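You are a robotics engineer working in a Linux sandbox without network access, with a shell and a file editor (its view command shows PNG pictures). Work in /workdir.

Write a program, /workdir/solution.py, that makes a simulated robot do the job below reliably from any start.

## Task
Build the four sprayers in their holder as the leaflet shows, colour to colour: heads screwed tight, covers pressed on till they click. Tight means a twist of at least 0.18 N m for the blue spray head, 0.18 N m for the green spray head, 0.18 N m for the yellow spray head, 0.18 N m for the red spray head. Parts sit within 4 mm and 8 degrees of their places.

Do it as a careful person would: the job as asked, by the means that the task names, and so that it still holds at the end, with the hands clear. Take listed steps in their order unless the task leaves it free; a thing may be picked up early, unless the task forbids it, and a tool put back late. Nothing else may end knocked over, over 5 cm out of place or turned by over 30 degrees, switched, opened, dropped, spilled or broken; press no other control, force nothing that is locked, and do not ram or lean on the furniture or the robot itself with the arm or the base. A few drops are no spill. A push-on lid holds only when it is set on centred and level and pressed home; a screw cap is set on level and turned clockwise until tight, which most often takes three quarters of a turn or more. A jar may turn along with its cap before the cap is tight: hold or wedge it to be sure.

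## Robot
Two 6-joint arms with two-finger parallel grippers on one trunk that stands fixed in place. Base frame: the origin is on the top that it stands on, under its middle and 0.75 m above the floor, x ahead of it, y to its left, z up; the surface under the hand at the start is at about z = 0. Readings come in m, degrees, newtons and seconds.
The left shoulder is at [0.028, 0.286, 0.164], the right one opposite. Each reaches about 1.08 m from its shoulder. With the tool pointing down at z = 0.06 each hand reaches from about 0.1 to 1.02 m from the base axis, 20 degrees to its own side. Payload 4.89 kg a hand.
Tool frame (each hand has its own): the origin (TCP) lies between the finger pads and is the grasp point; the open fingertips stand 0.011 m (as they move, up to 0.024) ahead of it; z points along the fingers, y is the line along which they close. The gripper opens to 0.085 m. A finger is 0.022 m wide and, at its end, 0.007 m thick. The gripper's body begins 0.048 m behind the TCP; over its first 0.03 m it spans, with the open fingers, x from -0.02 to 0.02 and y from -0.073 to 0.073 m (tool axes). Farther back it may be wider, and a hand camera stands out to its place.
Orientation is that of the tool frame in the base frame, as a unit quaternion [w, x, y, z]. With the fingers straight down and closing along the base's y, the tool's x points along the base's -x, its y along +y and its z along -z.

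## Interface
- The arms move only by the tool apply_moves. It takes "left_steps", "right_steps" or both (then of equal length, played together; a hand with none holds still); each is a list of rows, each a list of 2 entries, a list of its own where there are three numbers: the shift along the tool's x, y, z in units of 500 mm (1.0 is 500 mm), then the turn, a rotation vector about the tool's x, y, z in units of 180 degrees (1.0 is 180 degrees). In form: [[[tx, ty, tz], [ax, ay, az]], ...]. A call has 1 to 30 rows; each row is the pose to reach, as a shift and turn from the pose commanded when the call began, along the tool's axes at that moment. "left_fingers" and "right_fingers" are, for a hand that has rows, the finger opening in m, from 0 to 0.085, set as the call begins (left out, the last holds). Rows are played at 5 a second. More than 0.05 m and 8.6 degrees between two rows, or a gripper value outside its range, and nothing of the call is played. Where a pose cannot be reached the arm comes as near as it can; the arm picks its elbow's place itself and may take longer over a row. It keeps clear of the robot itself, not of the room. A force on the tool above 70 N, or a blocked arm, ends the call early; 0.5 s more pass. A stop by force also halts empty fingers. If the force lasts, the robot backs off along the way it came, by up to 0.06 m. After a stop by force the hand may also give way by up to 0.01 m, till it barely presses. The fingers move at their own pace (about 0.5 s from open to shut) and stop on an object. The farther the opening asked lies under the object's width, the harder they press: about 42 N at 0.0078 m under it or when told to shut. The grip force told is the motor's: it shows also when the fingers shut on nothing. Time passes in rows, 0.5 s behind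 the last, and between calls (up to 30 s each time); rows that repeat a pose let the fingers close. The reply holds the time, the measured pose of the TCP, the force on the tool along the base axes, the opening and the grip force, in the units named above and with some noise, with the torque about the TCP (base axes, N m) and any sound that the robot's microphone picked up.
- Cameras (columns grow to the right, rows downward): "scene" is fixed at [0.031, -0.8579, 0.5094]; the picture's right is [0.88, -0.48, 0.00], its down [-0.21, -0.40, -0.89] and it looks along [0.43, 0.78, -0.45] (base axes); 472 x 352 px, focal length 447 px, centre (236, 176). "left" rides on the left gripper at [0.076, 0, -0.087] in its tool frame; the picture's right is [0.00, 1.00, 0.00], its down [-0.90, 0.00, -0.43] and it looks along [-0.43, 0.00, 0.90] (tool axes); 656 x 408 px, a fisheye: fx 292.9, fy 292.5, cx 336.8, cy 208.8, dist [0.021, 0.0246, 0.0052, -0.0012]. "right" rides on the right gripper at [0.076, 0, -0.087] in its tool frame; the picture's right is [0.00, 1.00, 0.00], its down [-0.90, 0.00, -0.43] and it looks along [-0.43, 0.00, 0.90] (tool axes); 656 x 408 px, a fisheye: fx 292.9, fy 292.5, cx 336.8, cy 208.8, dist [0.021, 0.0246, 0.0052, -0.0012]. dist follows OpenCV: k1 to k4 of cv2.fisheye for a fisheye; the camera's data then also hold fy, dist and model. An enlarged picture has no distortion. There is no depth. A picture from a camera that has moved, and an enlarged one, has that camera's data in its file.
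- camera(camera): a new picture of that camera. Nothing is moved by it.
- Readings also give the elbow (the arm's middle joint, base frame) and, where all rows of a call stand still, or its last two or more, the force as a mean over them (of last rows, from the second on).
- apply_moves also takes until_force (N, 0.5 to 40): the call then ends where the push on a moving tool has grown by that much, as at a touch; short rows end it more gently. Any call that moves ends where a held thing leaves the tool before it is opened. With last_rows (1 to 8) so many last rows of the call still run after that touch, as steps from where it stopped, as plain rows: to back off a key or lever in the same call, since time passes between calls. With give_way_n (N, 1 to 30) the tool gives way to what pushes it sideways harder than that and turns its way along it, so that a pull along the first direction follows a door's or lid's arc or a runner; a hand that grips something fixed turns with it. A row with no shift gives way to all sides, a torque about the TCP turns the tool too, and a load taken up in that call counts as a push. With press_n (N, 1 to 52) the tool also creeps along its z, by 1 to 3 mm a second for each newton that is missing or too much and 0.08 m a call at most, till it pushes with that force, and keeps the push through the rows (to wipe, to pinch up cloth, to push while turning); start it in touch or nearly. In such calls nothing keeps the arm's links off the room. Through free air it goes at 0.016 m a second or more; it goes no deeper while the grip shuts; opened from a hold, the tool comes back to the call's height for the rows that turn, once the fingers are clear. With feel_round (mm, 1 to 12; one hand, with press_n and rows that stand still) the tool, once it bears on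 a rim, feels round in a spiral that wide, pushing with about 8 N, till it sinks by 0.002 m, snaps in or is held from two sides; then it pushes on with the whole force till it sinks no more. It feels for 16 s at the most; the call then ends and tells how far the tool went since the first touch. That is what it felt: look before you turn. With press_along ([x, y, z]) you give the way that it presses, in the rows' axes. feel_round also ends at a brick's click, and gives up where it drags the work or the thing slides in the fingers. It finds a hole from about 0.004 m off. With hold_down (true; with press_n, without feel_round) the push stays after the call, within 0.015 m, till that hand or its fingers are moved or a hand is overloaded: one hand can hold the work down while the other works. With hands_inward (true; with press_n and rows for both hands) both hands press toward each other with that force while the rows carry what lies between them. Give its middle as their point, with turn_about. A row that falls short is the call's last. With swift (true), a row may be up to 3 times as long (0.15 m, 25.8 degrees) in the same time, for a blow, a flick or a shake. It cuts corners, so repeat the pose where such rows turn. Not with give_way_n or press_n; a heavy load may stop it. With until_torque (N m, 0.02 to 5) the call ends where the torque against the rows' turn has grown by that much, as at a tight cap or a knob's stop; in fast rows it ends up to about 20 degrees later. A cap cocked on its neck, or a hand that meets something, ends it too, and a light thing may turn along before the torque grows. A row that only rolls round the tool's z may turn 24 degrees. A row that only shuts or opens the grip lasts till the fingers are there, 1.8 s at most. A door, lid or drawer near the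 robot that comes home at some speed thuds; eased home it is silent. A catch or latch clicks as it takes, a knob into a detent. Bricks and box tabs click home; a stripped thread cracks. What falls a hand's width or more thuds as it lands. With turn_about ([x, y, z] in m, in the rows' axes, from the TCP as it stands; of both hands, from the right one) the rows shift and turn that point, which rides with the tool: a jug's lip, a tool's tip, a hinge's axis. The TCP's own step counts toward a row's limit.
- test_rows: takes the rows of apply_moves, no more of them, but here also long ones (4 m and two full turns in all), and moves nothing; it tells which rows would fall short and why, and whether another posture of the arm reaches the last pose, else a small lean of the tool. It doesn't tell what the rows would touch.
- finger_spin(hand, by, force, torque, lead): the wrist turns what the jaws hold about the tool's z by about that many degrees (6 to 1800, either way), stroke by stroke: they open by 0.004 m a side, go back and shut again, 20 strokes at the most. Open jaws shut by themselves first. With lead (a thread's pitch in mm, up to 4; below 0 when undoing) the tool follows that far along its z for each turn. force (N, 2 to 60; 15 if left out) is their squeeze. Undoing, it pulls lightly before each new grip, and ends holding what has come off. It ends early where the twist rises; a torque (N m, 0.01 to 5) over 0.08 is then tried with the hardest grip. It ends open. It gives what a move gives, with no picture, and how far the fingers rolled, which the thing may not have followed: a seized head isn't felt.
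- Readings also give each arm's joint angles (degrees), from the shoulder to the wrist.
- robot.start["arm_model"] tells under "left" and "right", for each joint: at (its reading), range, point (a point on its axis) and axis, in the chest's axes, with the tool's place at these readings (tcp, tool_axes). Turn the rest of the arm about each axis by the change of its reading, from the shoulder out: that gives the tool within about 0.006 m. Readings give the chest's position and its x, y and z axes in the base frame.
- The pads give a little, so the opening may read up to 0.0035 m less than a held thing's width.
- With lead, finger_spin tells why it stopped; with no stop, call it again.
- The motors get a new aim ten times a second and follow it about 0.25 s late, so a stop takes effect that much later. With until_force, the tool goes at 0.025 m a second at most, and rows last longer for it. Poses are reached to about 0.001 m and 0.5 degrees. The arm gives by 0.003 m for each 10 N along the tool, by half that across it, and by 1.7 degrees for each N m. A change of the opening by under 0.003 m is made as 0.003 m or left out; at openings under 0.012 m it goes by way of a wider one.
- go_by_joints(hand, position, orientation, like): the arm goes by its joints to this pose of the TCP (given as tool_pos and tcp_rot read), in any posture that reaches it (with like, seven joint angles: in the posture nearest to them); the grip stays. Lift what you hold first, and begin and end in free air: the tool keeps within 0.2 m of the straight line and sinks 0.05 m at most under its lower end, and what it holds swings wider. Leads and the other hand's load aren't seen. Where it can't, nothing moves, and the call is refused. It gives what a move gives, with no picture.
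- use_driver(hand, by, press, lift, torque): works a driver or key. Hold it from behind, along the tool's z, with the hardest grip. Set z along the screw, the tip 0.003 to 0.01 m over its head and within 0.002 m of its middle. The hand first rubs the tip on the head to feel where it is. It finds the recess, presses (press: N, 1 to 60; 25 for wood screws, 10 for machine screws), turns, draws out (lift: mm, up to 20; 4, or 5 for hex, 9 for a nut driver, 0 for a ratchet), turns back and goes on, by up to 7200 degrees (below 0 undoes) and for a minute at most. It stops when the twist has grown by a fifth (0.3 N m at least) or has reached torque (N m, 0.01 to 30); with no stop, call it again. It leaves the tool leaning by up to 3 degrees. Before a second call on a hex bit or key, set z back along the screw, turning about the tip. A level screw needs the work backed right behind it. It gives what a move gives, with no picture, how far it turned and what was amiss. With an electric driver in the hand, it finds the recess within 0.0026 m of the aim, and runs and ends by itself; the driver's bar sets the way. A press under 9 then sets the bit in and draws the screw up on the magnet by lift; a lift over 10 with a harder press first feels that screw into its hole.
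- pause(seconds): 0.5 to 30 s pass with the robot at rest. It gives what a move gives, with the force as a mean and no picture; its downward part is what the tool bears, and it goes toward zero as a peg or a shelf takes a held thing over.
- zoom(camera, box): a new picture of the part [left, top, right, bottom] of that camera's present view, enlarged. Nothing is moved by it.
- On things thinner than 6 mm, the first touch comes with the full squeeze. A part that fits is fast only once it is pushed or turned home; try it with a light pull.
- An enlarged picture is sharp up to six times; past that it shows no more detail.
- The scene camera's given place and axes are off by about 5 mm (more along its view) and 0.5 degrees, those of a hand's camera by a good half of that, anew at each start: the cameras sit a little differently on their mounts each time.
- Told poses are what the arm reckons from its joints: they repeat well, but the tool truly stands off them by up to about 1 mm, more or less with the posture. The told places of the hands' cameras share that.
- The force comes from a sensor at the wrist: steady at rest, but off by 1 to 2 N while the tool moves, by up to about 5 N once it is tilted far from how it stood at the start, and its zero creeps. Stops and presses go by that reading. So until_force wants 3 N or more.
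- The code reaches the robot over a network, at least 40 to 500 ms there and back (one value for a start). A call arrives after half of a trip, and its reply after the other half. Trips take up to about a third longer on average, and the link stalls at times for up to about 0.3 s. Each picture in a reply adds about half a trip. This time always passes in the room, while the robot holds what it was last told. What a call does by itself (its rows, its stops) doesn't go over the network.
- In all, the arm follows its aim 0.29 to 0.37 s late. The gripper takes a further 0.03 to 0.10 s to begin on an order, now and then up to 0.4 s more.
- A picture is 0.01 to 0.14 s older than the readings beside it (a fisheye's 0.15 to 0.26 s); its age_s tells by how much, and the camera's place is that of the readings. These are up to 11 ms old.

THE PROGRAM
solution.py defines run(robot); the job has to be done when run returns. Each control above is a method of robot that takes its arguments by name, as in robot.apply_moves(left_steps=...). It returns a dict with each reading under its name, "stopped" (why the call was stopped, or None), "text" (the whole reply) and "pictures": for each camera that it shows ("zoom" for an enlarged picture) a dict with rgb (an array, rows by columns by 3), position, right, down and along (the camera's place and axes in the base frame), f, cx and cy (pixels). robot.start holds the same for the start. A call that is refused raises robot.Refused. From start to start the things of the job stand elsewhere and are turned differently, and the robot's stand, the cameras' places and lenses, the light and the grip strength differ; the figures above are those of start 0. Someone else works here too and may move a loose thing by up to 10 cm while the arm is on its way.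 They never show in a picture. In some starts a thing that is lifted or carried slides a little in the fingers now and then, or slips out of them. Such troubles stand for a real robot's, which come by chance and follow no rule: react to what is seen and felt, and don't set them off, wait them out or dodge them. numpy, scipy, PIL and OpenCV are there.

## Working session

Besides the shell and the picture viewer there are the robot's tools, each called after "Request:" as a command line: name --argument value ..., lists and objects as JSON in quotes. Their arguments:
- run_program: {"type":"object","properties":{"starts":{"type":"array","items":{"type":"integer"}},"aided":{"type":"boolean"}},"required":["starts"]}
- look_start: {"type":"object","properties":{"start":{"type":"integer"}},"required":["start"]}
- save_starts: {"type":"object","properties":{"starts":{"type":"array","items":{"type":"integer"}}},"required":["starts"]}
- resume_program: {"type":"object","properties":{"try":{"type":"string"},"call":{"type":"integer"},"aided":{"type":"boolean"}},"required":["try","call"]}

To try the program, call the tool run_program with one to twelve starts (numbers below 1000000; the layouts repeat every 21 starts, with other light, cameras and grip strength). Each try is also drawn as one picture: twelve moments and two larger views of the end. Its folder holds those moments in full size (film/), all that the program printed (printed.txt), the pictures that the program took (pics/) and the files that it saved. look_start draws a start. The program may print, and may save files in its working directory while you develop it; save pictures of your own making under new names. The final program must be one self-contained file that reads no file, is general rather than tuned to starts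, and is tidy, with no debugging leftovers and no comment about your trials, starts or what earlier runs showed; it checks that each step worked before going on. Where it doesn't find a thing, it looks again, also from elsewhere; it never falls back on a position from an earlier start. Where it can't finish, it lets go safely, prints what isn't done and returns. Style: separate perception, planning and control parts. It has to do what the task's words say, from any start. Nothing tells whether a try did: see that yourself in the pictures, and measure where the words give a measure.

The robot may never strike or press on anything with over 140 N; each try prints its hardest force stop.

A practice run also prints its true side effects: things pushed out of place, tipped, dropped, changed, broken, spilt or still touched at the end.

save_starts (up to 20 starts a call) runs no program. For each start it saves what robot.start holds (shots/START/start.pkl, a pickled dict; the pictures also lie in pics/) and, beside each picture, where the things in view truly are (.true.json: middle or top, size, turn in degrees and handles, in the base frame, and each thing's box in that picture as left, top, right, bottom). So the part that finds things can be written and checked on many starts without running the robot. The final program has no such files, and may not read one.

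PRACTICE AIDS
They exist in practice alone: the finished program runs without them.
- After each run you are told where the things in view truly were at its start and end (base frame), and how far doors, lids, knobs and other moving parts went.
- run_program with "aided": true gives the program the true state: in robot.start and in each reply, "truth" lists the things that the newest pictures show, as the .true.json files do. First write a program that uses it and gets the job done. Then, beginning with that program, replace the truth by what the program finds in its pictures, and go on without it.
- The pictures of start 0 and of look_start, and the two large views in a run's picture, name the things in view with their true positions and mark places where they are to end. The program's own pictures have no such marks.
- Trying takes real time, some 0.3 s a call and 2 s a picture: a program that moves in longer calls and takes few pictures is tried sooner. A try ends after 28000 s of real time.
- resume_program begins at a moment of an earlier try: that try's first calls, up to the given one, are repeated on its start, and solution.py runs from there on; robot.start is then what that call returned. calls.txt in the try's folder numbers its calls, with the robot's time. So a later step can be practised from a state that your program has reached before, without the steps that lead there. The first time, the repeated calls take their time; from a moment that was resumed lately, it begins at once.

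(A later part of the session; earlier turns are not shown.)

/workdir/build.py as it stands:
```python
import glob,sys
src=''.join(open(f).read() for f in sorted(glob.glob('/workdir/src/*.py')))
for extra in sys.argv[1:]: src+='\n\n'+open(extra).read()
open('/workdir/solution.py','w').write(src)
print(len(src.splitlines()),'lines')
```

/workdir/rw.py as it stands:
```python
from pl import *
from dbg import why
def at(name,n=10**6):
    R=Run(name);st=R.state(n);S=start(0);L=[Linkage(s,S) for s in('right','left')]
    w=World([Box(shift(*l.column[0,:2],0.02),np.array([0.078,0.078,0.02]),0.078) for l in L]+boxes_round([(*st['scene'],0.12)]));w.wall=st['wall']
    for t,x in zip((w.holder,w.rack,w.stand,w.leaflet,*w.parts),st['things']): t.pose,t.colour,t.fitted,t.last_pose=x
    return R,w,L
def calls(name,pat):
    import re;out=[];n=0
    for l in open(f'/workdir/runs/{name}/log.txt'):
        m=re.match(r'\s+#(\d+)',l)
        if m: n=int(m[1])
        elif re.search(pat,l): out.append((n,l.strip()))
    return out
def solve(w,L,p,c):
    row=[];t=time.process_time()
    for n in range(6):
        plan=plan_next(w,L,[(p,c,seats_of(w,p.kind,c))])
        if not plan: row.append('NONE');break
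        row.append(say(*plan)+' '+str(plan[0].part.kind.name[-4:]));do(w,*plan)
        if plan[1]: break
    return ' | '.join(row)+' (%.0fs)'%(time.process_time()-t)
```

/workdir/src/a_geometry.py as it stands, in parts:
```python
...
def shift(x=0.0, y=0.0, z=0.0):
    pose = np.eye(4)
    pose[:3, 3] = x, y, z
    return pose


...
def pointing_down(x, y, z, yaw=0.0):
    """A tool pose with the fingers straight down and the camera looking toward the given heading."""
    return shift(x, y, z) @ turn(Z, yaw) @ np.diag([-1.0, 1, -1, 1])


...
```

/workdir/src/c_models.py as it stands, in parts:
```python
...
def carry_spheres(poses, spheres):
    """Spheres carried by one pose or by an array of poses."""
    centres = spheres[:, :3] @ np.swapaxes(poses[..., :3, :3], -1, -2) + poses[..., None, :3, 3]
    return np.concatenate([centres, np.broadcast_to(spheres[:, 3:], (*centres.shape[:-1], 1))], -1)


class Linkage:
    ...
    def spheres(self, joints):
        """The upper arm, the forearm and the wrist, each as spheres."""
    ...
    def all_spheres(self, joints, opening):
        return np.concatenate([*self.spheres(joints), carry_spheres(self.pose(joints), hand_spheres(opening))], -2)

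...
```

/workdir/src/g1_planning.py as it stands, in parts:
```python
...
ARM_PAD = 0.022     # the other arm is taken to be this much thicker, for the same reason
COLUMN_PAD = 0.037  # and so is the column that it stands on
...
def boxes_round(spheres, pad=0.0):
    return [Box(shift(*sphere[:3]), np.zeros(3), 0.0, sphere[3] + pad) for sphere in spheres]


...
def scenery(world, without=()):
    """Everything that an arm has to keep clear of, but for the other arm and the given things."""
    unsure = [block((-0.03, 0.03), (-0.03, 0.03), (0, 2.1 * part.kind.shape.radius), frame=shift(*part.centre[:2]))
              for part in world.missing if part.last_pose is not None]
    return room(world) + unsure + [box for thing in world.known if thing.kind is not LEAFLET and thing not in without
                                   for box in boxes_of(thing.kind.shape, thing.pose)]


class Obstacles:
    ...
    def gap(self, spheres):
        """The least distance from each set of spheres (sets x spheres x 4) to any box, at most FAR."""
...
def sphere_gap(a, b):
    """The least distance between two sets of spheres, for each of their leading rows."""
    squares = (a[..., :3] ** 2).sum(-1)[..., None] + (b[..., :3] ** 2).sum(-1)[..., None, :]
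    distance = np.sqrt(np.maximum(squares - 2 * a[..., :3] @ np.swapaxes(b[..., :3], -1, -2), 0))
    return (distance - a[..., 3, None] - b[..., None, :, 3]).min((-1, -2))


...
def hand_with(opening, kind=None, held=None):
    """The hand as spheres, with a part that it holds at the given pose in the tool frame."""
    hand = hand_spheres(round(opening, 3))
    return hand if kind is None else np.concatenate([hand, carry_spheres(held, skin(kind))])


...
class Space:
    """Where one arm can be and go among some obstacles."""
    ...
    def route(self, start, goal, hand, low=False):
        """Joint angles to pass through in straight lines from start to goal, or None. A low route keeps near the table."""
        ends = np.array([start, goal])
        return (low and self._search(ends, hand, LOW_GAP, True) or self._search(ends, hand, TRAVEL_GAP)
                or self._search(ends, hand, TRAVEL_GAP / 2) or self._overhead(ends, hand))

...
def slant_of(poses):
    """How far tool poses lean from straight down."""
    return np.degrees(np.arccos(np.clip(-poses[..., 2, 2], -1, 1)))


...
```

```bash
cd /workdir && cat src/h_control.py && sed -n '/^class Linkage/,$p' src/c_models.py
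```

```text
# ======================================================================
# Control
# ======================================================================

class Trouble(Exception):
    """A step did not go as planned."""


class Mishap(Trouble):
    """Trouble that came by chance and says nothing against the plan."""


class Shortfall(Trouble):
    """An arm has stopped short of its aim without having met anything."""


SETBACKS = (Trouble, ValueError, ArithmeticError)   # pictures that show too little can leave a sum without an answer


class Link:
    """The robot, with its latest readings."""

    def __init__(self, robot):
        self.robot, self.readings = robot, dict(robot.start)
        self.sounds = ""

    def call(self, control, **arguments):
        try:
            reply = getattr(self.robot, control)(**arguments)
        except self.robot.Refused as refusal:
            raise Trouble(f"{control} was refused: {refusal}") from None
        self.readings.update(reply)
        self.sounds += str(reply.get("heard", ""))
        return reply


class Arm:
    """Moves one arm through given tool poses and takes pictures with its camera."""

    CAMERA = shift(0.076, 0, -0.087) @ turn(Y, -25.5) @ turn(Z, 90)
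    FOCAL, MIDDLE, SIZE = 293, np.array([336, 208]), np.array([656, 408])
    SHUT = 1.2 * MM   # fingers that are open no wider than this hold nothing

    def __init__(self, link, side):
        self.link, self.side = link, side
        self.linkage, self.lens = Linkage(side, link.readings), Lens()
        self.load = None   # the part in the fingers
        self.grip = None   # how it is held
        self.way_back = None   # the transfer that puts it back where it was
        self.aim = self.pose   # the pose last commanded; the measured one scatters round it

    def reading(self, name):
        return np.array(self.link.readings[f"{self.side}_{name}"], float)

    @property
    def pose(self):
        pose = shift(*self.reading("tool_pos"))
        pose[:3, :3] = Rotation.from_quat(np.roll(self.reading("tcp_rot"), -1)).as_matrix()
        return pose

    @property
    def joints(self):
        return np.delete(self.reading("joint angles"), 2)

    @property
    def opening(self):
        return float(np.clip(self.reading("gripper_width"), 0, 0.085))

    @property
    def hand(self):
        if self.load is None:
            return hand_with(self.opening)
        return hand_with(self.opening, self.load.kind, inverse(self.grip.tool))

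    def pinches(self, width):
        """Whether the fingers press on something of about this width."""
        return self.reading("grasp_force") > 10 and max(width - 5.5 * MM, self.SHUT) < self.opening < width + 3.5 * MM

    @property
    def spheres(self):
        return self.linkage.all_spheres(self.joints, round(self.opening, 3))

    def play(self, poses, fingers=None, **options):
        """Goes through the poses, one a row, and tells why the robot stopped early, or None."""
        poses = list(poses)
        while poses:
            steps = []
            while poses and len(steps) < 30 and separation(self.aim, poses[0])[1] < 170:
                end = squared(poses.pop(0))
                steps.append(inverse(self.aim) @ end)
            arguments = {f"{self.side}_steps": [[(s[:3, 3] / 0.5).tolist(), (rotation_vector(s) / 180).tolist()] for s in steps]}
            if fingers is not None:
                arguments[f"{self.side}_fingers"] = float(fingers)
            stopped = self.link.call("apply_moves", **arguments, **options)["stopped"]
            self.aim = self.pose if stopped else end
            self._follow_load()
            if stopped:
                return stopped
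        return None

    def _follow_load(self):
        part = self.load
        if part is None:
            return
        part.pose = self.aim @ inverse(self.grip.tool)
        if not self.pinches(self.grip.width):
            self.grip = self.grip._replace(width=self.opening)
            if self.opening <= self.SHUT:
                self.load = None
                part.forget()
            raise Mishap(f"the {part} has slipped")

    def move(self, poses, fingers=None):
        """Goes through the poses in free air."""
        stopped = self.play(poses, fingers)
        distance, angle = separation(self.pose, poses[-1])
        self.aim = between(self.aim, self.pose, 0.3 if distance < 3 * MM and angle < 1.5 else 1)
        if stopped:
            raise Trouble(f"the {self.side} arm was stopped: {stopped}")
        if distance > 0.012 or angle > 4:
            raise Shortfall(f"the {self.side} arm fell short")

    def line(self, target):
        self.move(straight(self.aim, target, 0.035))

    def hop(self, target):
        """Goes to a pose nearby: first up, then across, then down."""
        height = max(self.aim[2, 3], target[2, 3])
        corners = [self.aim, *(shift(z=height - pose[2, 3]) @ pose for pose in (self.aim, target)), target]
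        self.move([pose for a, b in zip(corners, corners[1:]) for pose in straight(a, b, 0.035)])

    def feel(self, poses, force=4):
        """Goes slowly down through the poses. True if something was touched on the way."""
        touched = bool(self.play(poses, until_force=force))
        if touched:
            nearest = min(poses, key=lambda pose: separation(pose, self.pose)[0])
            self.aim = shift(z=self.pose[2, 3] - nearest[2, 3]) @ nearest
            self._follow_load()
        elif separation(self.pose, self.aim)[0] > 6 * MM and self.load is None:
            self.aim = self.pose
            raise Shortfall(f"the {self.side} arm fell short")
        return touched

    def feel_to(self, target, force=4, step=4.5 * MM):
        return self.feel(straight(self.aim, target, step), force)

    def set_fingers(self, opening):
        self.play([self.aim], opening)
        for _ in range(3):
            if abs(self.opening - opening) > 3 * MM and (opening > self.opening or self.reading("grasp_force") < 20):
                self.play([self.aim] * 2, opening)

    def pixels(self, points):
        """Roughly where points show in the camera's picture."""
        local = carry(inverse(self.pose @ self.CAMERA), np.reshape(points, (-1, 3)))
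        return self.MIDDLE + self.FOCAL * np.arctan2(np.hypot(*local.T[:2]), local[:, 2])[:, None] * unit(local[:, :2])

    def zoom_box(self, points, field):
        """The box of the camera's picture that shows some points and at least a field of view."""
        pixels = np.clip(self.pixels(points), 0, self.SIZE)
        width = np.clip(np.ptp(pixels, axis=0).max() + 30, self.FOCAL * np.radians(field), 380)
        half = width / 2 * self.SIZE / self.SIZE[0]
        middle = np.clip((pixels.min(0) + pixels.max(0)) / 2, half + 1, self.SIZE - half - 1)
        return [*(middle - half).tolist(), *(middle + half).tolist()]
class Linkage:
    """One six-joint arm, elbow up. The left one is the mirror image of the right one."""

    UPPER, FORE, OFFSET, WRIST, TOOL = 0.425, 0.392, 0.134, 0.1, 0.242
    LOW, HIGH = np.array([-130, -60, 12, -60, 18, -172]), np.array([160, 105, 156, 265, 162, 172])

    def __init__(self, side, start):
        self.side = side
        self.mirror = np.array([1, 1 if side == "right" else -1, 1])
        self.shoulder = np.add(start["chest position"], start["arm_model"][side]["point"][0]) * self.mirror

    @property
    def column(self):
        """The part of the arm that stays where it is, as spheres."""
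        return balls(self.shoulder * self.mirror - 0.1 * Z, self.shoulder * self.mirror, 5, 0.066)

    def strain(self, joints):
        """A cost that grows where the arm is folded, stretched or near the end of a joint's travel."""
        margin = np.minimum(joints - self.LOW, self.HIGH - joints)
        return (np.maximum(1 - margin / [15, 20, 30, 20, 25, 15], 0) ** 2).sum(-1) * 2

    def _frames(self, joints):
        pan, lift, bend, pitch, yaw, roll = np.moveaxis(np.radians(joints), -1, 0)[..., None]
        out, across = np.cos(pan) * X + np.sin(pan) * Y, np.cos(pan) * Y - np.sin(pan) * X
        elbow = self.shoulder + self.UPPER * (np.sin(lift) * out + np.cos(lift) * Z)
        cuff = elbow + self.FORE * (np.sin(lift + bend) * out + np.cos(lift + bend) * Z)
        link = np.cos(lift + bend - pitch) * out - np.sin(lift + bend - pitch) * Z
        z = np.cos(yaw) * across + np.sin(yaw) * np.cross(across, link)
        x = -np.cos(roll) * link - np.sin(roll) * np.cross(z, link)
        return across, elbow, cuff, link, cuff + self.OFFSET * across + self.WRIST * link, x, z

    def pose(self, joints):
        """The tool's pose at the given joint angles (any leading dimensions)."""
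        *_, wrist, x, z = self._frames(joints)
        x, z, point = x * self.mirror, z * self.mirror, (wrist + self.TOOL * z) * self.mirror
        top = np.stack([x, np.cross(z, x), z, point], -1)
        return np.concatenate([top, np.broadcast_to([0, 0, 0, 1], (*top.shape[:-2], 1, 4))], -2)

    def solve(self, poses):
        """Joint angles for tool poses; NaN where a pose is out of reach."""
        x, z, point = (np.asarray(poses)[..., :3, k] * self.mirror for k in (0, 2, 3))
        wrist = point - self.TOOL * z - self.shoulder
        with np.errstate(invalid="ignore"):
            radius = np.hypot(wrist[..., 0], wrist[..., 1])
            pan = np.arctan2(wrist[..., 1], wrist[..., 0]) - np.arcsin(self.OFFSET / radius)
            pan = (pan + 0.9 * np.pi) % (2 * np.pi) - 0.9 * np.pi
            out = np.cos(pan)[..., None] * X + np.sin(pan)[..., None] * Y
            across = np.cross(Z, out)
            link = unit(np.cross(z, across))
            cuff = wrist - self.OFFSET * across - self.WRIST * link
            reach, height = (cuff * out).sum(-1), cuff[..., 2]
            bend = np.arccos((reach ** 2 + height ** 2 - self.UPPER ** 2 - self.FORE ** 2) / (2 * self.UPPER * self.FORE))
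            lift = np.arctan2(reach, height) - np.arctan2(self.FORE * np.sin(bend), self.UPPER + self.FORE * np.cos(bend))
            pitch = lift + bend + np.arctan2(link[..., 2], (link * out).sum(-1))
            roll = np.arctan2(-(x * np.cross(z, link)).sum(-1), -(x * link).sum(-1))
            joints = np.degrees(np.stack([pan, lift, bend, pitch, np.arccos((z * across).sum(-1)), roll], -1))
            valid = np.all((joints > self.LOW) & (joints < self.HIGH), -1) & (radius > 0.19)
        return np.where(valid[..., None], joints, np.nan)

    def spheres(self, joints):
        """The upper arm, the forearm and the wrist, each as spheres."""
        across, elbow, cuff, link, wrist, _, z = self._frames(joints)
        shoulder = self.shoulder + 0 * elbow
        upper = [balls(shoulder + 0.05 * across, shoulder + 0.15 * across, 3, 0.066),
                 balls(shoulder + 0.138 * across, elbow + 0.138 * across, 10, 0.058)]
        fore = [balls(elbow + 0.15 * across, elbow, 4, 0.066), balls(elbow + 0.007 * across, cuff + 0.007 * across, 10, 0.048)]
        hand = [balls(cuff - 0.01 * across, cuff + self.OFFSET * across, 4, 0.048),
                balls(cuff + self.OFFSET * across - 0.02 * link, wrist, 4, 0.048), balls(wrist - 0.02 * z, wrist + 0.08 * z, 3, 0.046)]
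        return [np.concatenate(part, -2) * [*self.mirror, 1] for part in (upper, fore, hand)]

    def all_spheres(self, joints, opening):
        return np.concatenate([*self.spheres(joints), carry_spheres(self.pose(joints), hand_spheres(opening))], -2)

    def bulk(self, joints):
        """The arm as spheres, with a few large ones for its fingers."""
        hand = hand_spheres(0.0)
        hand = np.concatenate([hand[hand[:, 3] > 0.015], balls((0, -0.035, -0.02), (0, 0.035, -0.02), 2, 0.035)])
        return np.concatenate([*self.spheres(joints), carry_spheres(self.pose(joints), hand)], -2)
```

```bash
cd /workdir && python build.py exp/debug.py && cat > t.py <<'EOF'
from rw import *
R,w,L=at('056_start101',212)
tool=R.meta[205][7]
pose=shift(z=0.154-tool[2,3])@tool
l=L[1]
q=l.solve(pose);print(np.round(q),slant_of(pose),np.round(pose,2))
qr=L[0].solve(pointing_down(0.4,-0.287,0.6216,0));print(qr)
boxes=scenery(w)+boxes_round(L[0].column,COLUMN_PAD)+boxes_round(L[0].all_spheres(qr,0.064),ARM_PAD)
sp=Space(l,boxes);hand=hand_with(0.064)
def parts(q):
    up,fo,wr=l.spheres(q[None]);h=carry_spheres(l.pose(q[None]),hand)
    return dict(wz=wr[...,2].min()-0.06,up=sp.obstacles.gap(up)[0],fo=sp.obstacles.gap(fo)[0],wr=sp.obstacles.gap(wr)[0],own=min(sphere_gap(wr,up)[0],sphere_gap(h,np.concatenate([up,fo],1))[0]),col=sphere_gap(np.concatenate([wr,h],1),l.column)[0],hand=sp.obstacles.gap(h)[0])
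for dz in (-0.1,-0.05,0,0.03,0.06,0.1,0.15):
    qq=l.solve(shift(z=dz)@pose);print(dz,np.round(qq),{k:round(v*1000) for k,v in parts(qq).items()} if np.isfinite(qq[0]) else '')
rests=sp.rests(hand);print(len(rests))
for r in rests[::4]:
    t=time.time();ro=sp.route(q,r,hand);print(r,ro and len(ro),round(time.time()-t,1))
for p in w.loose: print(p,np.round(p.centre*1000))
EOF
OMP_NUM_THREADS=1 python t.py
```

```text
2683 lines
[ 91.  -5. 147. 140. 150.  93.] 60.10071242407197 [[-0.5  -0.    0.87  0.13]
 [-0.    1.   -0.    0.12]
 [-0.87 -0.   -0.5   0.15]
 [ 0.    0.    0.    1.  ]]
[-0.1854 -5.1669 50.3236 45.1567 90.     -0.1854]
-0.1 [ 91.  19. 152. 169. 150.  93.] {'wz': 75, 'up': 40, 'fo': 40, 'wr': 28, 'own': 29, 'col': 90, 'hand': 10}
-0.05 [ 91.   6. 150. 154. 150.  93.] {'wz': 125, 'up': 40, 'fo': 40, 'wr': 39, 'own': 29, 'col': 99, 'hand': 10}
0 [ 91.  -5. 147. 140. 150.  93.] {'wz': 175, 'up': 26, 'fo': 17, 'wr': 39, 'own': 29, 'col': 119, 'hand': 18}
0.03 [ 91. -11. 145. 132. 150.  93.] {'wz': 205, 'up': -14, 'fo': -22, 'wr': 38, 'own': 29, 'col': 135, 'hand': 29}
0.06 [ 91. -15. 142. 125. 150.  93.] {'wz': 235, 'up': -46, 'fo': -54, 'wr': 37, 'own': 29, 'col': 154, 'hand': 40}
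0.1 [ 91. -20. 138. 116. 150.  93.] {'wz': 275, 'up': -78, 'fo': -86, 'wr': 37, 'own': 29, 'col': 181, 'hand': 40}
0.15 [ 91. -23. 132. 107. 150.  93.] {'wz': 325, 'up': -104, 'fo': -112, 'wr': 37, 'own': 29, 'col': 214, 'hand': 40}
27
[-30. -25.  70.  45.  90.   0.] None 0.2
[ 0.  0. 85. 85. 90.  0.] None 0.2
[  0. -25.  70.  45.  90.   0.] None 0.3
[15. -5. 50. 45. 90.  0.] None 0.2
[30. -5. 50. 45. 90.  0.] None 0.3
[45. 10. 25. 35. 90.  0.] None 0.2
[75.  0. 85. 85. 90.  0.] None 0.2
blue bottle [140. 120.  73.]
blue neck ring [ 267. -174.    6.]
green neck ring [ 476. -202.    5.]
yellow neck ring [231. -94.   5.]
red neck ring [ 261. -278.    5.]
dip tube [ 336. -379.   83.]
dip tube [ 402. -380.   83.]
dip tube [ 472. -380.   83.]
dip tube [ 267. -380.   83.]
blue spray head [407. 401.  29.]
green spray head [150. 250.  29.]
yellow spray head [634. 251.  29.]
red spray head [249. 131.  29.]
blue pump cover [463.  98.   8.]
green pump cover [307. 323.   8.]
yellow pump cover [238.  29.   8.]
red pump cover [109. -73.   8.]
```

```bash
cd /workdir && grep -nE "^-- (DROP|searched|drag|pick|lowered|screwed)|GIVE UP|TROUBLE|^==" runs/056_start108/log.txt | cut -c1-170 | head -64
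```

```text
41:== advance bottle ['red', 'yellow', 'green', 'blue'] after call 39 cpu 24
42:-- pick red bottle [399 84 73] left cost 0.1 slant 0 w 44 open 64 release 64 to [295.5 -183.6 6.1]
54:-- DROP red bottle from [300 -71 143] height 70  w 0
55:!! TROUBLE the red bottle was dropped
57:== advance bottle ['red', 'yellow', 'green', 'blue'] after call 49 cpu 25
212:-- searched red bottle calls 61 NOT FOUND  | true [296 -75 79] tilt 0
213:== advance bottle ['red', 'yellow', 'green', 'blue'] after call 110 cpu 222
214:-- pick yellow bottle [335 -271 73] left cost 0.9 slant 0 w 56 open 76 release 76 to [295.4 -74.0 6.1]
227:!! TROUBLE the left arm fell short
238:== advance bottle ['red', 'yellow', 'green', 'blue'] after call 125 cpu 223
248:-- searched yellow bottle calls 5 at [415 -47 22] tilt 90  | true [414 -48 22] tilt 90
249:== advance bottle ['red', 'yellow', 'green', 'blue'] after call 130 cpu 228
250:-- pick green bottle [370 435 73] left cost 0.9 slant 0 w 44 open 64 release 64 to [295.3 35.6 6.2]
267:-- lowered green bottle True calls 2 at [0.0 0.0 0.6] seat [0.0 0.0 0.0]
272:== advance bottle ['red', 'yellow', 'blue'] after call 144 cpu 229
273:-- pick blue bottle [380 -113 73] right cost 0.3 slant 0 w 44 open 64 release 64 to [295.1 145.2 6.2]
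291:-- lowered blue bottle True calls 2 at [0.0 0.0 0.3] seat [0.0 0.0 0.0]
296:== advance bottle ['red', 'yellow'] after call 158 cpu 230
297:-- pick yellow bottle [414 -47 22] right cost 8.8 slant 32 w 56 open 76 release 76 to [295.4 -74.0 6.1]
313:!! TROUBLE the yellow bottle is not held as it was taken
324:== advance bottle ['red', 'yellow'] after call 175 cpu 232
335:-- searched yellow bottle calls 4 at [266 -458 22] tilt 90  | true [265 -459 22] tilt 90
336:== advance bottle ['red', 'yellow'] after call 179 cpu 233
337:-- pick yellow bottle [266 -458 22] right cost 4.5 slant 40 w 56 open 76 release 76 to [436.5 63.2 22.1]
344:!! TROUBLE the way to the yellow bottle is no longer free
346:== advance bottle ['red', 'yellow'] after call 184 cpu 234
347:-- pick yellow bottle [266 -458 22] right cost 4.8 slant 47 w 56 open 76 release 76 to [160.0 -87.0 22.1]
369:== advance bottle ['red', 'yellow'] after call 200 cpu 236
370:-- pick yellow bottle [160 -160 22] left cost 8.3 slant 30 w 56 open 76 release 76 to [295.4 -74.0 6.1]
383:!! TROUBLE the way to the yellow bottle is no longer free
385:== advance bottle ['red', 'yellow'] after call 208 cpu 236
386:-- pick yellow bottle [161 -157 22] left cost 6.4 slant 33 w 56 open 76 release 76 to [400.0 0.0 0.0]
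402:!! TROUBLE the left arm was stopped: stopped in row 9 (left hand): the force on the tool passed its limit at 76 N (the readings are from after the stop); the commande
416:== advance bottle ['red', 'yellow'] after call 227 cpu 238
424:-- searched yellow bottle calls 4 at [353 433 73] tilt 0  | true [352 433 73] tilt 0
425:== advance bottle ['red', 'yellow'] after call 231 cpu 238
426:-- pick yellow bottle [353 433 73] left cost 1.2 slant 0 w 44 open 64 release 64 to [295.4 -74.0 6.1]
441:!! TROUBLE the yellow bottle has slipped
443:== advance bottle ['red', 'yellow'] after call 241 cpu 238
456:-- searched yellow bottle calls 6 at [89 -84 43] tilt 107  | true [92 -85 41] tilt 73
457:== advance bottle ['red', 'yellow'] after call 247 cpu 239
458:-- pick red bottle [196 -82 40] left cost 1.7 slant 2 w 56 open 76 release 76 to [213.0 -220.0 22.1]
486:== advance bottle ['red', 'yellow'] after call 263 cpu 242
487:-- pick red bottle [140 -220 22] left cost 6.7 slant 50 w 56 open 76 release 76 to [295.5 -183.6 6.1]
503:-- lowered red bottle True calls 2 at [0.0 0.0 -0.1] seat [0.0 0.0 0.0]
508:== advance bottle ['yellow'] after call 278 cpu 243
509:-- pick yellow bottle [90 -84 43] left cost 2.7 slant 7 w 56 open 76 release 76 to [463.2 36.5 22.1]
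514:!! TROUBLE the yellow bottle does not show where it was seen
515:== advance bottle ['yellow'] after call 280 cpu 246
524:-- searched yellow bottle calls 5 at [62 -79 22] tilt 90  | true [63 -80 22] tilt 90
525:== advance bottle ['yellow'] after call 285 cpu 246
526:-- pick yellow bottle [62 -79 22] left cost 9.4 slant 40 w 27 open 47 release 47 to [295.4 -74.0 6.1]
547:-- lowered yellow bottle True calls 2 at [-0.0 0.0 -0.9] seat [0.0 0.0 0.0]
552:== advance neck ring ['red', 'yellow', 'green', 'blue'] after call 301 cpu 248
553:-- pick red neck ring [430 -388 5] right cost 4.5 slant 20 w 41 open 61 release 61 to [295.5 -183.6 122.1]
575:-- lowered red neck ring True calls 2 at [0.0 0.0 0.1] seat [0.0 0.0 0.0]
580:== advance neck ring ['yellow', 'green', 'blue'] after call 317 cpu 252
581:-- pick yellow neck ring [224 -48 5] left cost 2.4 slant 10 w 41 open 61 release 61 to [295.4 -74.0 122.1]
598:-- DROP yellow neck ring from [158 -25 94] height 88  w 0
599:!! TROUBLE the yellow neck ring was dropped
601:== advance neck ring ['yellow', 'green', 'blue'] after call 330 cpu 255
611:-- searched yellow neck ring calls 6 at [221 -62 6] tilt 0  | true [221 -63 6] tilt 0
612:== advance neck ring ['yellow', 'green', 'blue'] after call 336 cpu 256
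613:-- pick yellow neck ring [221 -62 6] left cost 2.4 slant 10 w 41 open 61 release 61 to [295.4 -74.0 122.1]
```

```bash
cd /workdir && cat src/f_world.py
```

```text
def paint(canvas, view, shape, pose, tone, corner=(0, 0), scale=1.0):
    """Draws where a shape shows a tone (or any); the canvas begins at a corner of the view and has its own scale."""
    eye = carry(inverse(pose), view.pose[:3, 3])

    def polygon(points):
        return cv2.convexHull((((view.project(carry(pose, points)) - corner + 0.5) * scale - 0.5) * 16).astype(np.float32))

    def fill(outline, value):
        if outline is not None:
            cv2.fillConvexPoly(canvas, np.clip(outline, -1e5, 1e5).astype(np.int32), value, shift=4)

    for solid in sorted(shape.opaque, key=lambda solid: -np.linalg.norm(solid.centre - eye)):
        corners = solid.hull.corners
        fill(polygon(corners), int(tone in (None, solid.tone) or (solid.tone == OWN and tone in COLOURS)))
        if solid.sleeve and abs(eye[2] - solid.centre[2]) > solid.half[2]:
            fill(polygon(corners[(corners[:, 2] > solid.centre[2]) == (eye[2] > solid.centre[2])]), 0)
        if solid.hole is not None:
            upper = solid.hole.corners[:, 2] > solid.centre[2]
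            fill(cv2.intersectConvexConvex(polygon(solid.hole.corners[upper]), polygon(solid.hole.corners[~upper]))[1], 0)
    return canvas


def marked_point(kind):
    """The middle of the solids by which a kind is seen."""
    corners = np.concatenate([solid.hull.corners for solid in kind.shape.solids if solid.tone in kind.tones])
    return (corners.min(0) + corners.max(0)) / 2


def guesses(thing, view, pixel, level, downs, count=3):
    """The poses on a level, with one of some directions down, in which a thing best explains the patch at a pixel, with their scores."""
    kind, tone, mark = thing.kind, thing.tones[0], marked_point(thing.kind)
    point = view.on_level(pixel, level + 0.03)
    size = max(np.linalg.norm(solid.hull.corners - mark, axis=1).max() for solid in kind.shape.solids if solid.tone in kind.tones)
    radius = np.linalg.norm(view.project(point + size * unit(np.cross(X, point - view.pose[:3, 3]))) - pixel)
    scale, half, slack = min(1.0, 26 / radius), 50, 22
    corner = pixel - (half + slack) / scale
    warp = np.c_[np.eye(2) * scale, (0.5 - corner) * scale - 0.5]
    seen = membership(tone, view.strength(tone)) * view.open
    seen = cv2.warpAffine(cv2.GaussianBlur(seen, (0, 0), 0.4 / scale), warp, (2 * (half + slack),) * 2)
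    reach = int(min(slack, 0.8 * radius * scale))
    seen = seen[slack - reach:len(seen) - slack + reach, slack - reach:len(seen) - slack + reach]
    scored = []
    for rank, down in enumerate(downs[:1] if kind is TUBE else downs):
        period = (kind.period or 1) if abs(down[2]) > 0.99 else 180 if kind.period == 180 and not down[2] else 360
        for yaw in np.arange(0, period, 12):
            pose = resting(kind.shape, down, yaw, 0.008 if kind is TUBE else level)
            height = carry(pose, mark)[2]
            placed = shift(*view.on_level(pixel, height) - carry(pose, mark)) @ pose
            inside = paint(np.zeros((2 * half,) * 2, np.uint8), view, kind.shape, placed, tone, corner + slack / scale, scale)
            if inside.sum() < 6:
                continue
            rim = cv2.dilate(inside, disc(3)) - inside
            scores = cv2.matchTemplate(seen, (inside / inside.sum() - rim / rim.sum()).astype(np.float32), cv2.TM_CCORR)
            _, score, _, place = cv2.minMaxLoc(scores)
            moved = view.on_level(pixel + (np.array(place) - reach) / scale, height) - carry(pose, mark)
            scored.append((score - 0.02 * bool(rank), shift(*moved) @ pose))
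    best = []
    for score, pose in sorted(scored, key=lambda entry: -entry[0]):
        if len(best) < count and score > 0.3 and all(misfit(kind, pose, other)[1] > 30 for _, other in best):
            best.append((score, pose))
    return best


def streaks(view):
    """The two ends of each long, thin, pale line in a view."""
    count, labels, stats, middles = cv2.connectedComponentsWithStats(((view.strength(STREAK) > 0.4) & view.open).astype(np.uint8))
    for k in range(1, count):
        if stats[k, 2:4].max() > view.focal[0] / 16:
            offsets = np.argwhere(labels == k)[:, ::-1] - middles[k]
            _, spread, axes = np.linalg.svd(offsets, full_matrices=False)
            if spread[0] > 6 * spread[1]:
                yield middles[k] + np.outer(np.percentile(offsets @ axes[0], (0, 100)), axes[0])


def fallen_tube(view, ends, views):
    """The pose of a tube whose shaft runs down from the first end of a streak, and how well the views show it."""
    length = 2 * TUBE.shape.solids[0].half[2]
    top_heights, low_heights = np.reshape(np.meshgrid(np.arange(5, 130, 2.5), np.arange(2.5, 100, 2.5)), (2, -1, 1)) * MM
    tops, lows = view.on_level(ends[0], top_heights), view.on_level(ends[1], low_heights)
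    ups = unit(tops - lows)
    shafts = tops[:, None] - ups[:, None] * np.linspace(0.05, 0.95, 16)[:, None] * length
    scores = np.where(np.abs(shafts[:, [0, -1], 2] - [11.4 * MM, 2.9 * MM]).max(1) < 1.3 * MM, 0.2, 0)   # flat is likeliest
    middle = view.on_level(ends.mean(0), 0.02)
    showing = [each for each in views if each.shows(each.project(middle))]
    for each in sorted(showing, key=lambda each: np.linalg.norm(each.pose[:3, 3] - middle))[:5]:
        pixels = each.project(shafts)
        scores += ((each.sample(STREAK, pixels) - 0.2) * each.shows(pixels)).mean(1)
    scores[(np.linalg.norm(tops - lows, axis=1) > 1.1 * length) | (shafts[:, -1, 2] < 0)] = -np.inf
    best = scores.argmax()
    across = unit(np.cross(ups[best], Z))
    pose = shift(*tops[best] - length * ups[best])
    pose[:3, :3] = np.c_[np.cross(across, ups[best]), across, ups[best]]
    return pose, scores[best]


def overturned(kind, pose):
    """The pose with top and foot exchanged. A part that lies on its side keeps that side down."""
    return pose @ shift(z=2 * marked_point(kind)[2]) @ turn(Y if abs(pose[2, 1]) > 0.7 else X, 180)


def nearest_twin(kind, pose, reference):
    """The pose, out of those in which a kind looks the same, that is nearest to a reference."""
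    if kind in (RING, COVER) and pose[:3, 2] @ reference[:3, 2] < 0:
        pose = overturned(kind, pose)
    offset = heading(inverse(pose) @ reference)
    return pose @ turn(Z, offset - (wrapped(offset, kind.period) if kind.period else 0))


def misfit(kind, pose, reference):
    """Distance and angle between two poses of a kind."""
    mark = shift(*marked_point(kind))
    return separation(nearest_twin(kind, pose, reference) @ mark, reference @ mark)


def share(result):
    return result.agreed.sum() / max(result.expected.sum(), 1)


def support(result):
    """How well the pictures bear a fit out: about one for each view that agrees fully."""
    shares = result.agreed / (result.expected + 12)
    return float(np.maximum(2 * shares - 1, -0.35)[result.expected > 25].sum())


def shown_area(thing, pose, view, others):
    """How many pixels of a view show a thing's tone when it is at a pose."""
    eye, mark = view.pose[:3, 3], carry(pose, marked_point(thing.kind))
    if not view.faces(mark):
        return 0
    canvas = np.zeros(view.open[::2, ::2].shape, np.uint8)
    pixels = 2 * np.argwhere(paint(canvas, view, thing.kind.shape, pose, thing.tones[0], scale=0.5) & view.open[::2, ::2])
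    if not len(pixels):
        return 0
    points = eye + view.rays(pixels[::len(pixels) // 30 + 1, ::-1]) * (np.linalg.norm(mark - eye) - 0.01)
    hidden = np.zeros(len(points), bool)
    for other in in_line(thing, pose, view, others):
        hidden |= other.kind.shape.blocks(carry(inverse(other.pose), eye), carry(inverse(other.pose), points))
    framed = view.shows(view.project(carry(pose, thing.kind.shape.corners)), 0).mean() if thing.kind is HEAD else 1
    return 4 * len(pixels) * ((1 - hidden.mean()) * framed) ** 2


def best_views(thing, pose, views, others, count=5):
    """The views that show most of a thing at a pose."""
    areas = np.array([shown_area(thing, pose, view, others) for view in views])
    return [views[k] for k in np.argsort(-areas)[:count] if areas[k] > 40]


def level_under(point, things):
    """The height of the plate or block that a point is over, or of the table."""
    for thing in things:
        if thing.kind in (HOLDER, RACK, STAND):
            plate = thing.kind.shape.solids[0]
            if np.all(np.abs(carry(inverse(thing.pose), point) - plate.centre)[:2] < plate.half[:2]):
                return 2 * plate.half[2]
    return 0.0


def right_way_round(kind, pose, views):
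    """The colour of a head or of a fallen bottle looks the same from both ends; this is the pose that has its pale parts right."""
    if kind is HEAD:
        plate, trigger, nozzle = (HEAD.shape.solids[k] for k in (2, 4, 6))
        poses = pose, pose @ shift(2 * plate.centre[0] * abs(pose[2, 2])) @ turn(Z, 180)
        points = np.concatenate([(solid.centre + solid.hull.corners) / 2 for solid in (trigger, nozzle)])
    else:
        poses = pose, overturned(kind, pose)
        points = np.array([side + height * Z for side in (25 * X, -25 * X, 20 * Y, -20 * Y) for height in range(4, 24, 4)]) * MM
    whiteness = np.zeros(2)
    for view in views:
        pixels = view.project(np.array([carry(each, points) for each in poses]))
        whiteness += (view.sample(WHITE, pixels) * view.shows(pixels).all(0)).mean(1)
    return poses[whiteness.argmax()]


def hollow_right(pose, views):
    """A cover's outline is the same either way up; this is the pose that has its dark hollow on the right face."""
    poses, hollowness = (pose, overturned(COVER, pose)), np.zeros(2)
    outward = np.repeat([X, -X, Y, -Y], [5, 5, 9, 9], axis=0)
    along = np.cross(Z, outward) * np.concatenate([np.linspace(-0.75, 0.75, count) for count in (5, 5, 9, 9)])[:, None]
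    crossings = ((outward + along) * [*HOLLOW, 0])[:, None] + outward[:, None] * np.arange(-3, 4)[:, None] * MM
    for view, k in itertools.product(views, (0, 1)):
        facing, pixels = -unit(carry(inverse(poses[k]), view.pose[:3, 3]))[2], view.project(carry(poses[k], crossings))
        darkness = view.sample(BLACK, pixels)[view.shows(pixels).all(1)]
        if facing > 0.3 and len(darkness) >= 10:
            hollowness[k] += facing * min(np.median(darkness[:, :3].max(1) - darkness[:, 4:].min(1)) - 0.2, 0.2)
    return poses[hollowness.argmax()]


def settle(thing, pose, views, others, reaches=(7, 3.5, 1.5)):
    """Fits a thing that lies about: flat on the table or on a plate, unless leaning fits clearly better."""
    kind = thing.kind
    pivot = shift(*carry(pose, marked_point(kind)))
    pose = fit(thing, pose, views, others, pivot, leeway((10, 10, 2), (0.01, 0.01, 15)), reaches[:-1]).pose
    if kind is HEAD or (kind is BOTTLE and pose[2, 2] < 0.9):
        pose = fit(thing, right_way_round(kind, pose, views), views, others, pivot, leeway((10, 10, 2), (0.01, 0.01, 15)), (5,)).pose
    level = level_under(carry(pose, kind.shape.centre), others) if kind.pinches else 0.0
    lowered = shift(z=level - carry(pose, kind.shape.corners)[:, 2].min()) @ pose
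    flat = fit(thing, lowered, views, others, pivot, leeway((10, 10, 0.01), (0.01, 0.01, 15)), reaches[-2:])
    if 0.25 < share(flat) < 0.92 and kind.pinches and len(views) > 1:
        leaning = fit(thing, pose, views, others, pivot, leeway((10, 10, 6), (10, 10, 15)), (6, *reaches[-2:]))
        leans = np.linalg.norm(leaning.pose[2, :3] - flat.pose[2, :3]) > np.radians(2.5)
        if leans and share(leaning) > share(flat) + 0.08 and carry(leaning.pose, kind.shape.corners)[:, 2].min() > -3 * MM:
            return leaning
    return flat


def closeness(thing, pose, view):
    """How exactly a thing's outline at a pose lies on the borders in a view, from 0 to 1."""
    outlines = outlines_of(thing, pose, [view], (), 1.5 * MM)
    return np.concatenate([[0], *(o.found * tukey(o.errors(pose), 0.7 * MM + 1 / o.scale) for o in outlines)]).mean()


def fit_in_hand(part, tool, view):
    """The pose of a held part: where it was taken if the picture bears that out, else where it has slid to."""
    pivot = tool @ shift(z=0.018)
    kept = fit(part, part.pose, [view], (), pivot, leeway((1.5, 0.7, 0.3), (0.01, 0.3, 0.5)), (4, 2, 1.2, 0.8))
    if part.kind is TUBE or kept.expected.sum() < 20:
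        return kept.pose
    slid = fit(part, part.pose, [view], (), pivot, leeway((2, 0.7, 4), (2.5, 5, 0.5)), (9, 6, 3, 1.5, 0.8))
    best = slid if closeness(part, slid.pose, view) > closeness(part, kept.pose, view) + 0.1 else kept
    return best.pose if share(best) > 0.35 else None


class World:
    """What is known of the things on the table."""

    def __init__(self, fixtures=()):
        self.fixtures = fixtures
        self.holder, self.rack, self.stand, self.leaflet = map(Thing, (HOLDER, RACK, STAND, LEAFLET))
        self.parts = [Thing(kind, "" if kind is TUBE else colour) for kind in STEPS for colour in COLOURS]
        self.wall = 0.53    # no part of an arm may go farther to the left
        self.shunned = []   # arms with tool poses at which they have had trouble

    @property
    def known(self):
        return [thing for thing in (self.holder, self.rack, self.stand, self.leaflet, *self.parts) if thing.pose is not None]

    @property
    def loose(self):
        return [part for part in self.parts if part.pose is not None and not part.fitted]

    @property
    def missing(self):
        return [thing for thing in (self.stand, self.rack, *self.parts) if thing.pose is None]

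    def fitted(self, kind, colour):
        """The part of a kind that is on the sprayer of a colour, or None."""
        return next((part for part in self.parts if part.kind is kind and part.colour == colour and part.fitted), None)

    def seat(self, kind, colour):
        """The pose in which a part of a kind ends on the sprayer of a colour."""
        if kind is COVER:
            return self.fitted(HEAD, colour).pose @ shift(4.05 * MM, 0, COVER.seat - HEAD.seat)
        return self.holder.pose @ shift((COLOURS.index(colour) - 1.5) * POCKET_PITCH, 0, kind.seat)

    def on_holder(self, part):
        """Whether a loose part has come to lie on the holder."""
        return any(corner[2] > level_under(corner, [self.holder]) - 3 * MM > 0 for corner in part.corners)

    def take_stock(self, views):
        """Finds everything round the holder afresh."""
        for thing in self.stand, self.rack, *self.parts:
            thing.pose = thing.last_pose = None
        self.find_leaflet(views)
        self.detect(views, self.missing)
        self.expect_tubes()

    def expect_tubes(self):
        """Notes the rack's empty posts as the places in which to look for the tubes that have not been seen."""
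        posts = [] if self.rack.pose is None else [self.rack.pose @ shift(*post.centre[:2], 8 * MM) for post in RACK.shape.solids[1:]]
        for tube, post in zip((part for part in self.missing if part.kind is TUBE), (post for post in posts if self._vacant(TUBE, post))):
            tube.last_pose = post

    def find_on_post(self, part, views):
        """Looks whether a missing tube stands in the rack where it is expected. One view is enough for that."""
        if part.kind is TUBE and part.pose is None and part.last_pose[2, 2] > 0.999 and part.last_pose[2, 3] < 0.012:
            part.pose = part.last_pose
            if not any(self.refit(part, [view]) for view in views):
                part.forget()

    def find_on_seat(self, part, views):
        """Looks whether a part that went missing over its seat is in it or is caught on it."""
        kind = part.kind
        for colour in COLOURS if kind is TUBE else [part.colour]:
            if self.fitted(kind, colour) or (kind is COVER and not self.fitted(HEAD, colour)):
                continue
            seat = self.seat(kind, colour)
            if np.linalg.norm((seat - part.last_pose)[:2, 3]) > 0.03:
                continue
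            finds = []
            for height in kind.bears, kind.entry:
                pose = shift(*seat[:3, 3] + height * Z) @ turn(Z, heading(part.last_pose))
                pivot, showing = shift(*carry(pose, marked_point(kind))), best_views(part, pose, views, self.known)
                finds.append(fit(part, pose, showing, self.known, pivot, leeway((3, 3, 2), (3, 3, 5)), (6, 3, 1.5)))
            best = max(finds, key=support)
            if support(best) > 0.5 and share(best) > 0.6:
                home = not kind.bears and misfit(kind, best.pose, seat)[0] < 4 * MM
                part.pose, part.fitted, part.colour = nearest_twin(kind, seat, best.pose) if home else best.pose, home, colour

    def unexplained(self, view, tone):
        """Patches of a tone over the table that no known thing accounts for."""
        covered = np.zeros(view.open.shape, np.uint8)
        for thing in self.known:
            drawn = None if thing.kind is LEAFLET or tone == GREY or (thing.kind, tone) == (HOLDER, BLACK) else tone
            if drawn in (None, *thing.tones) and view.faces(thing.centre):
                covered |= paint(np.zeros_like(covered), view, thing.kind.shape, thing.pose, drawn)
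        mask = cv2.morphologyEx(view.mask(tone).astype(np.uint8), cv2.MORPH_CLOSE, disc(1)) > cv2.dilate(covered, disc(3))
        found = []
        for pixel, area in patches(mask, core=view.strength(tone) > np.interp(0.85, (0, 1), TONE_RAMPS[tone])):
            point = view.on_level(pixel, 0.14 if tone == BLACK else 0.02)
            sight = point - view.pose[:3, 3]
            size = area * (sight @ view.pose[:3, 2]) ** 3 / np.linalg.norm(sight) / view.focal.prod()
            least, most = {GREY: (4000, 40000), BLACK: (120, 900)}.get(tone, (120, 5000))
            if -0.12 < point[0] < 0.76 and -0.72 < point[1] < self.wall + 0.03 and least < size / MM ** 2 < most:
                found.append((pixel, point, size))
        return found

    def detect(self, views, wanted):
        """Looks for the wanted things among the unexplained patches, the first ones first, and notes where they are."""
        for tone in (GREY, *COLOURS, BLACK) * 2:
            tried, finds = [], []
            while missing := {thing.kind: thing for thing in wanted[::-1] if thing.pose is None and thing.tones[0] == tone}:
                seeds = [(size / np.linalg.norm(point - view.pose[:3, 3]) ** 2, view, pixel) for view in views
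                         for pixel, point, size in self.unexplained(view, tone)
                         if not any(view is old and np.linalg.norm(pixel - place) < 8 for old, place in tried)]
                sure = False
                for _, view, pixel in sorted(seeds, key=lambda seed: -seed[0])[:40 - len(tried)]:
                    tried.append((view, pixel))
                    find = (self._explain({thing: thing.kind.rests for thing in missing.values()}, view, pixel, views)
                            or self._explain({thing: thing.kind.props for thing in missing.values()}, view, pixel, views))
                    finds += [find] if find else []
                    if sure := bool(find) and support(find[1]) > 1.2 and share(find[1]) > 0.87:
                        break
                finds = [(kind, result) for kind, result in finds if kind in missing and self._vacant(kind, result.pose)]
                if not finds:
                    break
                kind, result = finds[-1] if sure else max(finds, key=lambda find: support(find[1]))
                missing[kind].pose = hollow_right(result.pose, views) if kind is COVER else result.pose
        for tube in wanted:
            if tube.kind is TUBE and tube.pose is None:
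                tube.pose = self._find_fallen(tube, views)

    def _find_fallen(self, tube, views):
        """The pose of a tube that lies or leans somewhere, from its shaft and its gasket, or None."""
        finds = [fallen_tube(view, way, views) for view in views for ends in streaks(view) for way in (ends, ends[::-1])]
        for pose, score in sorted(finds, key=lambda find: -find[1])[:12]:
            if score > 0.75 and self._vacant(TUBE, pose):
                result = fit(tube, pose, best_views(tube, pose, views, self.known), self.known, pose @ shift(*marked_point(TUBE)),
                             leeway((0.3, 1, 8), (0.3, 0.3, 0.01)), (8, 4, 2))
                if share(result) > 0.4 and result.agreed.sum() > 25:
                    return result.pose
        return None

    def _explain(self, downs, seed_view, pixel, views):
        """The kind and fit that best explain a patch, or None. For each thing that it may be, downs tells how that may lie."""
        levels = {0.0, level_under(seed_view.on_level(pixel, 0.05), [self.holder])}
        ranked = sorted(((score, thing, pose) for thing in downs for level in levels if downs[thing] and (thing.kind.pinches or not level)
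                         for score, pose in guesses(thing, seed_view, pixel, level, downs[thing])), key=lambda entry: -entry[0])
        finds = []
        for score, thing, pose in ranked[:5]:
            if score > ranked[0][0] - 0.2:
                result = settle(thing, pose, best_views(thing, pose, views, self.known), self.known)
                if support(result) > 0.6 and share(result) > 0.6 and (result.agreed > 15).sum() >= 2:
                    finds.append((thing.kind, result))
                    if share(result) > 0.93:
                        break
        return max(finds, key=lambda find: share(find[1]), default=None)

    def _vacant(self, kind, pose):
        """Whether there is room for a kind at a pose: it is neither sunk into the holder nor where a part is."""
        mark = carry(pose, marked_point(kind))
        return mark[2] > level_under(mark, [self.holder]) and all(
            np.linalg.norm(carry(part.pose, marked_point(part.kind)) - mark) > 0.018 for part in self.parts if part.pose is not None)

    def refit(self, thing, views, spread=None, reaches=(5, 2.5, 1.2)):
        """Fits a known thing anew. True: it is there; False: it is not; None: the views do not tell."""
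        if spread is None:
            leaning = 3 * (angle_between(thing.pose[:3, 2], Z) > 0.5)
            spread = leeway((4, 4, 0.01), 0.01 + np.array([leaning, leaning, 5]) * (thing.kind is not TUBE))
        pivot = shift(*carry(thing.pose, marked_point(thing.kind)))
        result = fit(thing, thing.pose, views, self.known, pivot, spread, reaches)
        if result.expected.sum() < 40:
            return None
        if share(result) < 0.5:
            return False
        thing.pose = hollow_right(result.pose, views) if thing.kind is COVER and not thing.fitted else result.pose
        return True

    def review(self, views, near, radius):
        """Checks the loose parts near a point, and forgets where those are that have gone."""
        for part in sorted(self.loose, key=lambda part: np.linalg.norm(part.centre - near)):
            if np.linalg.norm((part.centre - near)[:2]) < radius:
                showing = best_views(part, part.pose, views, self.known, 3)
                if showing and self.refit(part, showing) is False:
                    part.forget()

    def find_leaflet(self, views):
        """Finds the leaflet behind the holder by its print."""
        def on_sheet(lines):
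            points = np.concatenate([np.linspace((0, -a, z), (0, -b, z), (b - a) // 16) for a, b, z in lines])
            return carry(LEAFLET_LEAN, points * MM)

        ink, paper = on_sheet(LEAFLET_INK), on_sheet(LEAFLET_PAPER)
        best = shift(*self.holder.pose[:3, 3] + 0.18 * X)
        for step, count in ((0.008, 15), (0.002, 3)):
            steps = np.arange(-count, count + 1) * step
            poses = np.array([best @ shift(x, y) @ turn(Z, yaw) for yaw in np.arange(-5, 6) * step * 250
                              for x in steps[np.abs(steps) < 0.06] for y in steps])
            totals, counts = np.zeros((2, 2, len(poses)))
            for view in views:
                if view.shows(view.project(carry(best, paper))).mean() > 0.4:
                    for k, points in enumerate((ink, paper)):
                        pixels = view.project(points @ np.swapaxes(poses[:, :3, :3], 1, 2) + poses[:, None, :3, 3])
                        shown = view.shows(pixels)
                        totals[k] += (view.sample(PRINT, pixels) * shown).sum(1)
                        counts[k] += shown.sum(1)
            contrast = np.subtract(*totals / (counts + 10))
            best = poses[contrast.argmax()]
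        self.leaflet.pose = best if contrast.max() > 0.2 else None

    def find_wall(self, views):
        """Finds the left edge of the table, along which the wall runs."""
        across = self.holder.pose[1, 3] + np.arange(0.42, 0.9, 0.003)
        grid = np.stack(np.meshgrid(np.linspace(0.15, 0.6, 24), across, 0), -1)[:, :, 0]
        grey, counts = np.zeros((2, len(across)))
        for view in views:
            pixels = view.project(grid)
            shown = view.shows(pixels)
            grey += (membership(GREY, view.sample(GREY, pixels)) * shown).sum(1)
            counts += shown.sum(1)
        beyond = (grey > 0.5 * counts) | (counts < 10)
        self.wall = max(self.wall, across[np.argmax(beyond) if beyond.any() else -1] + 0.012)
```

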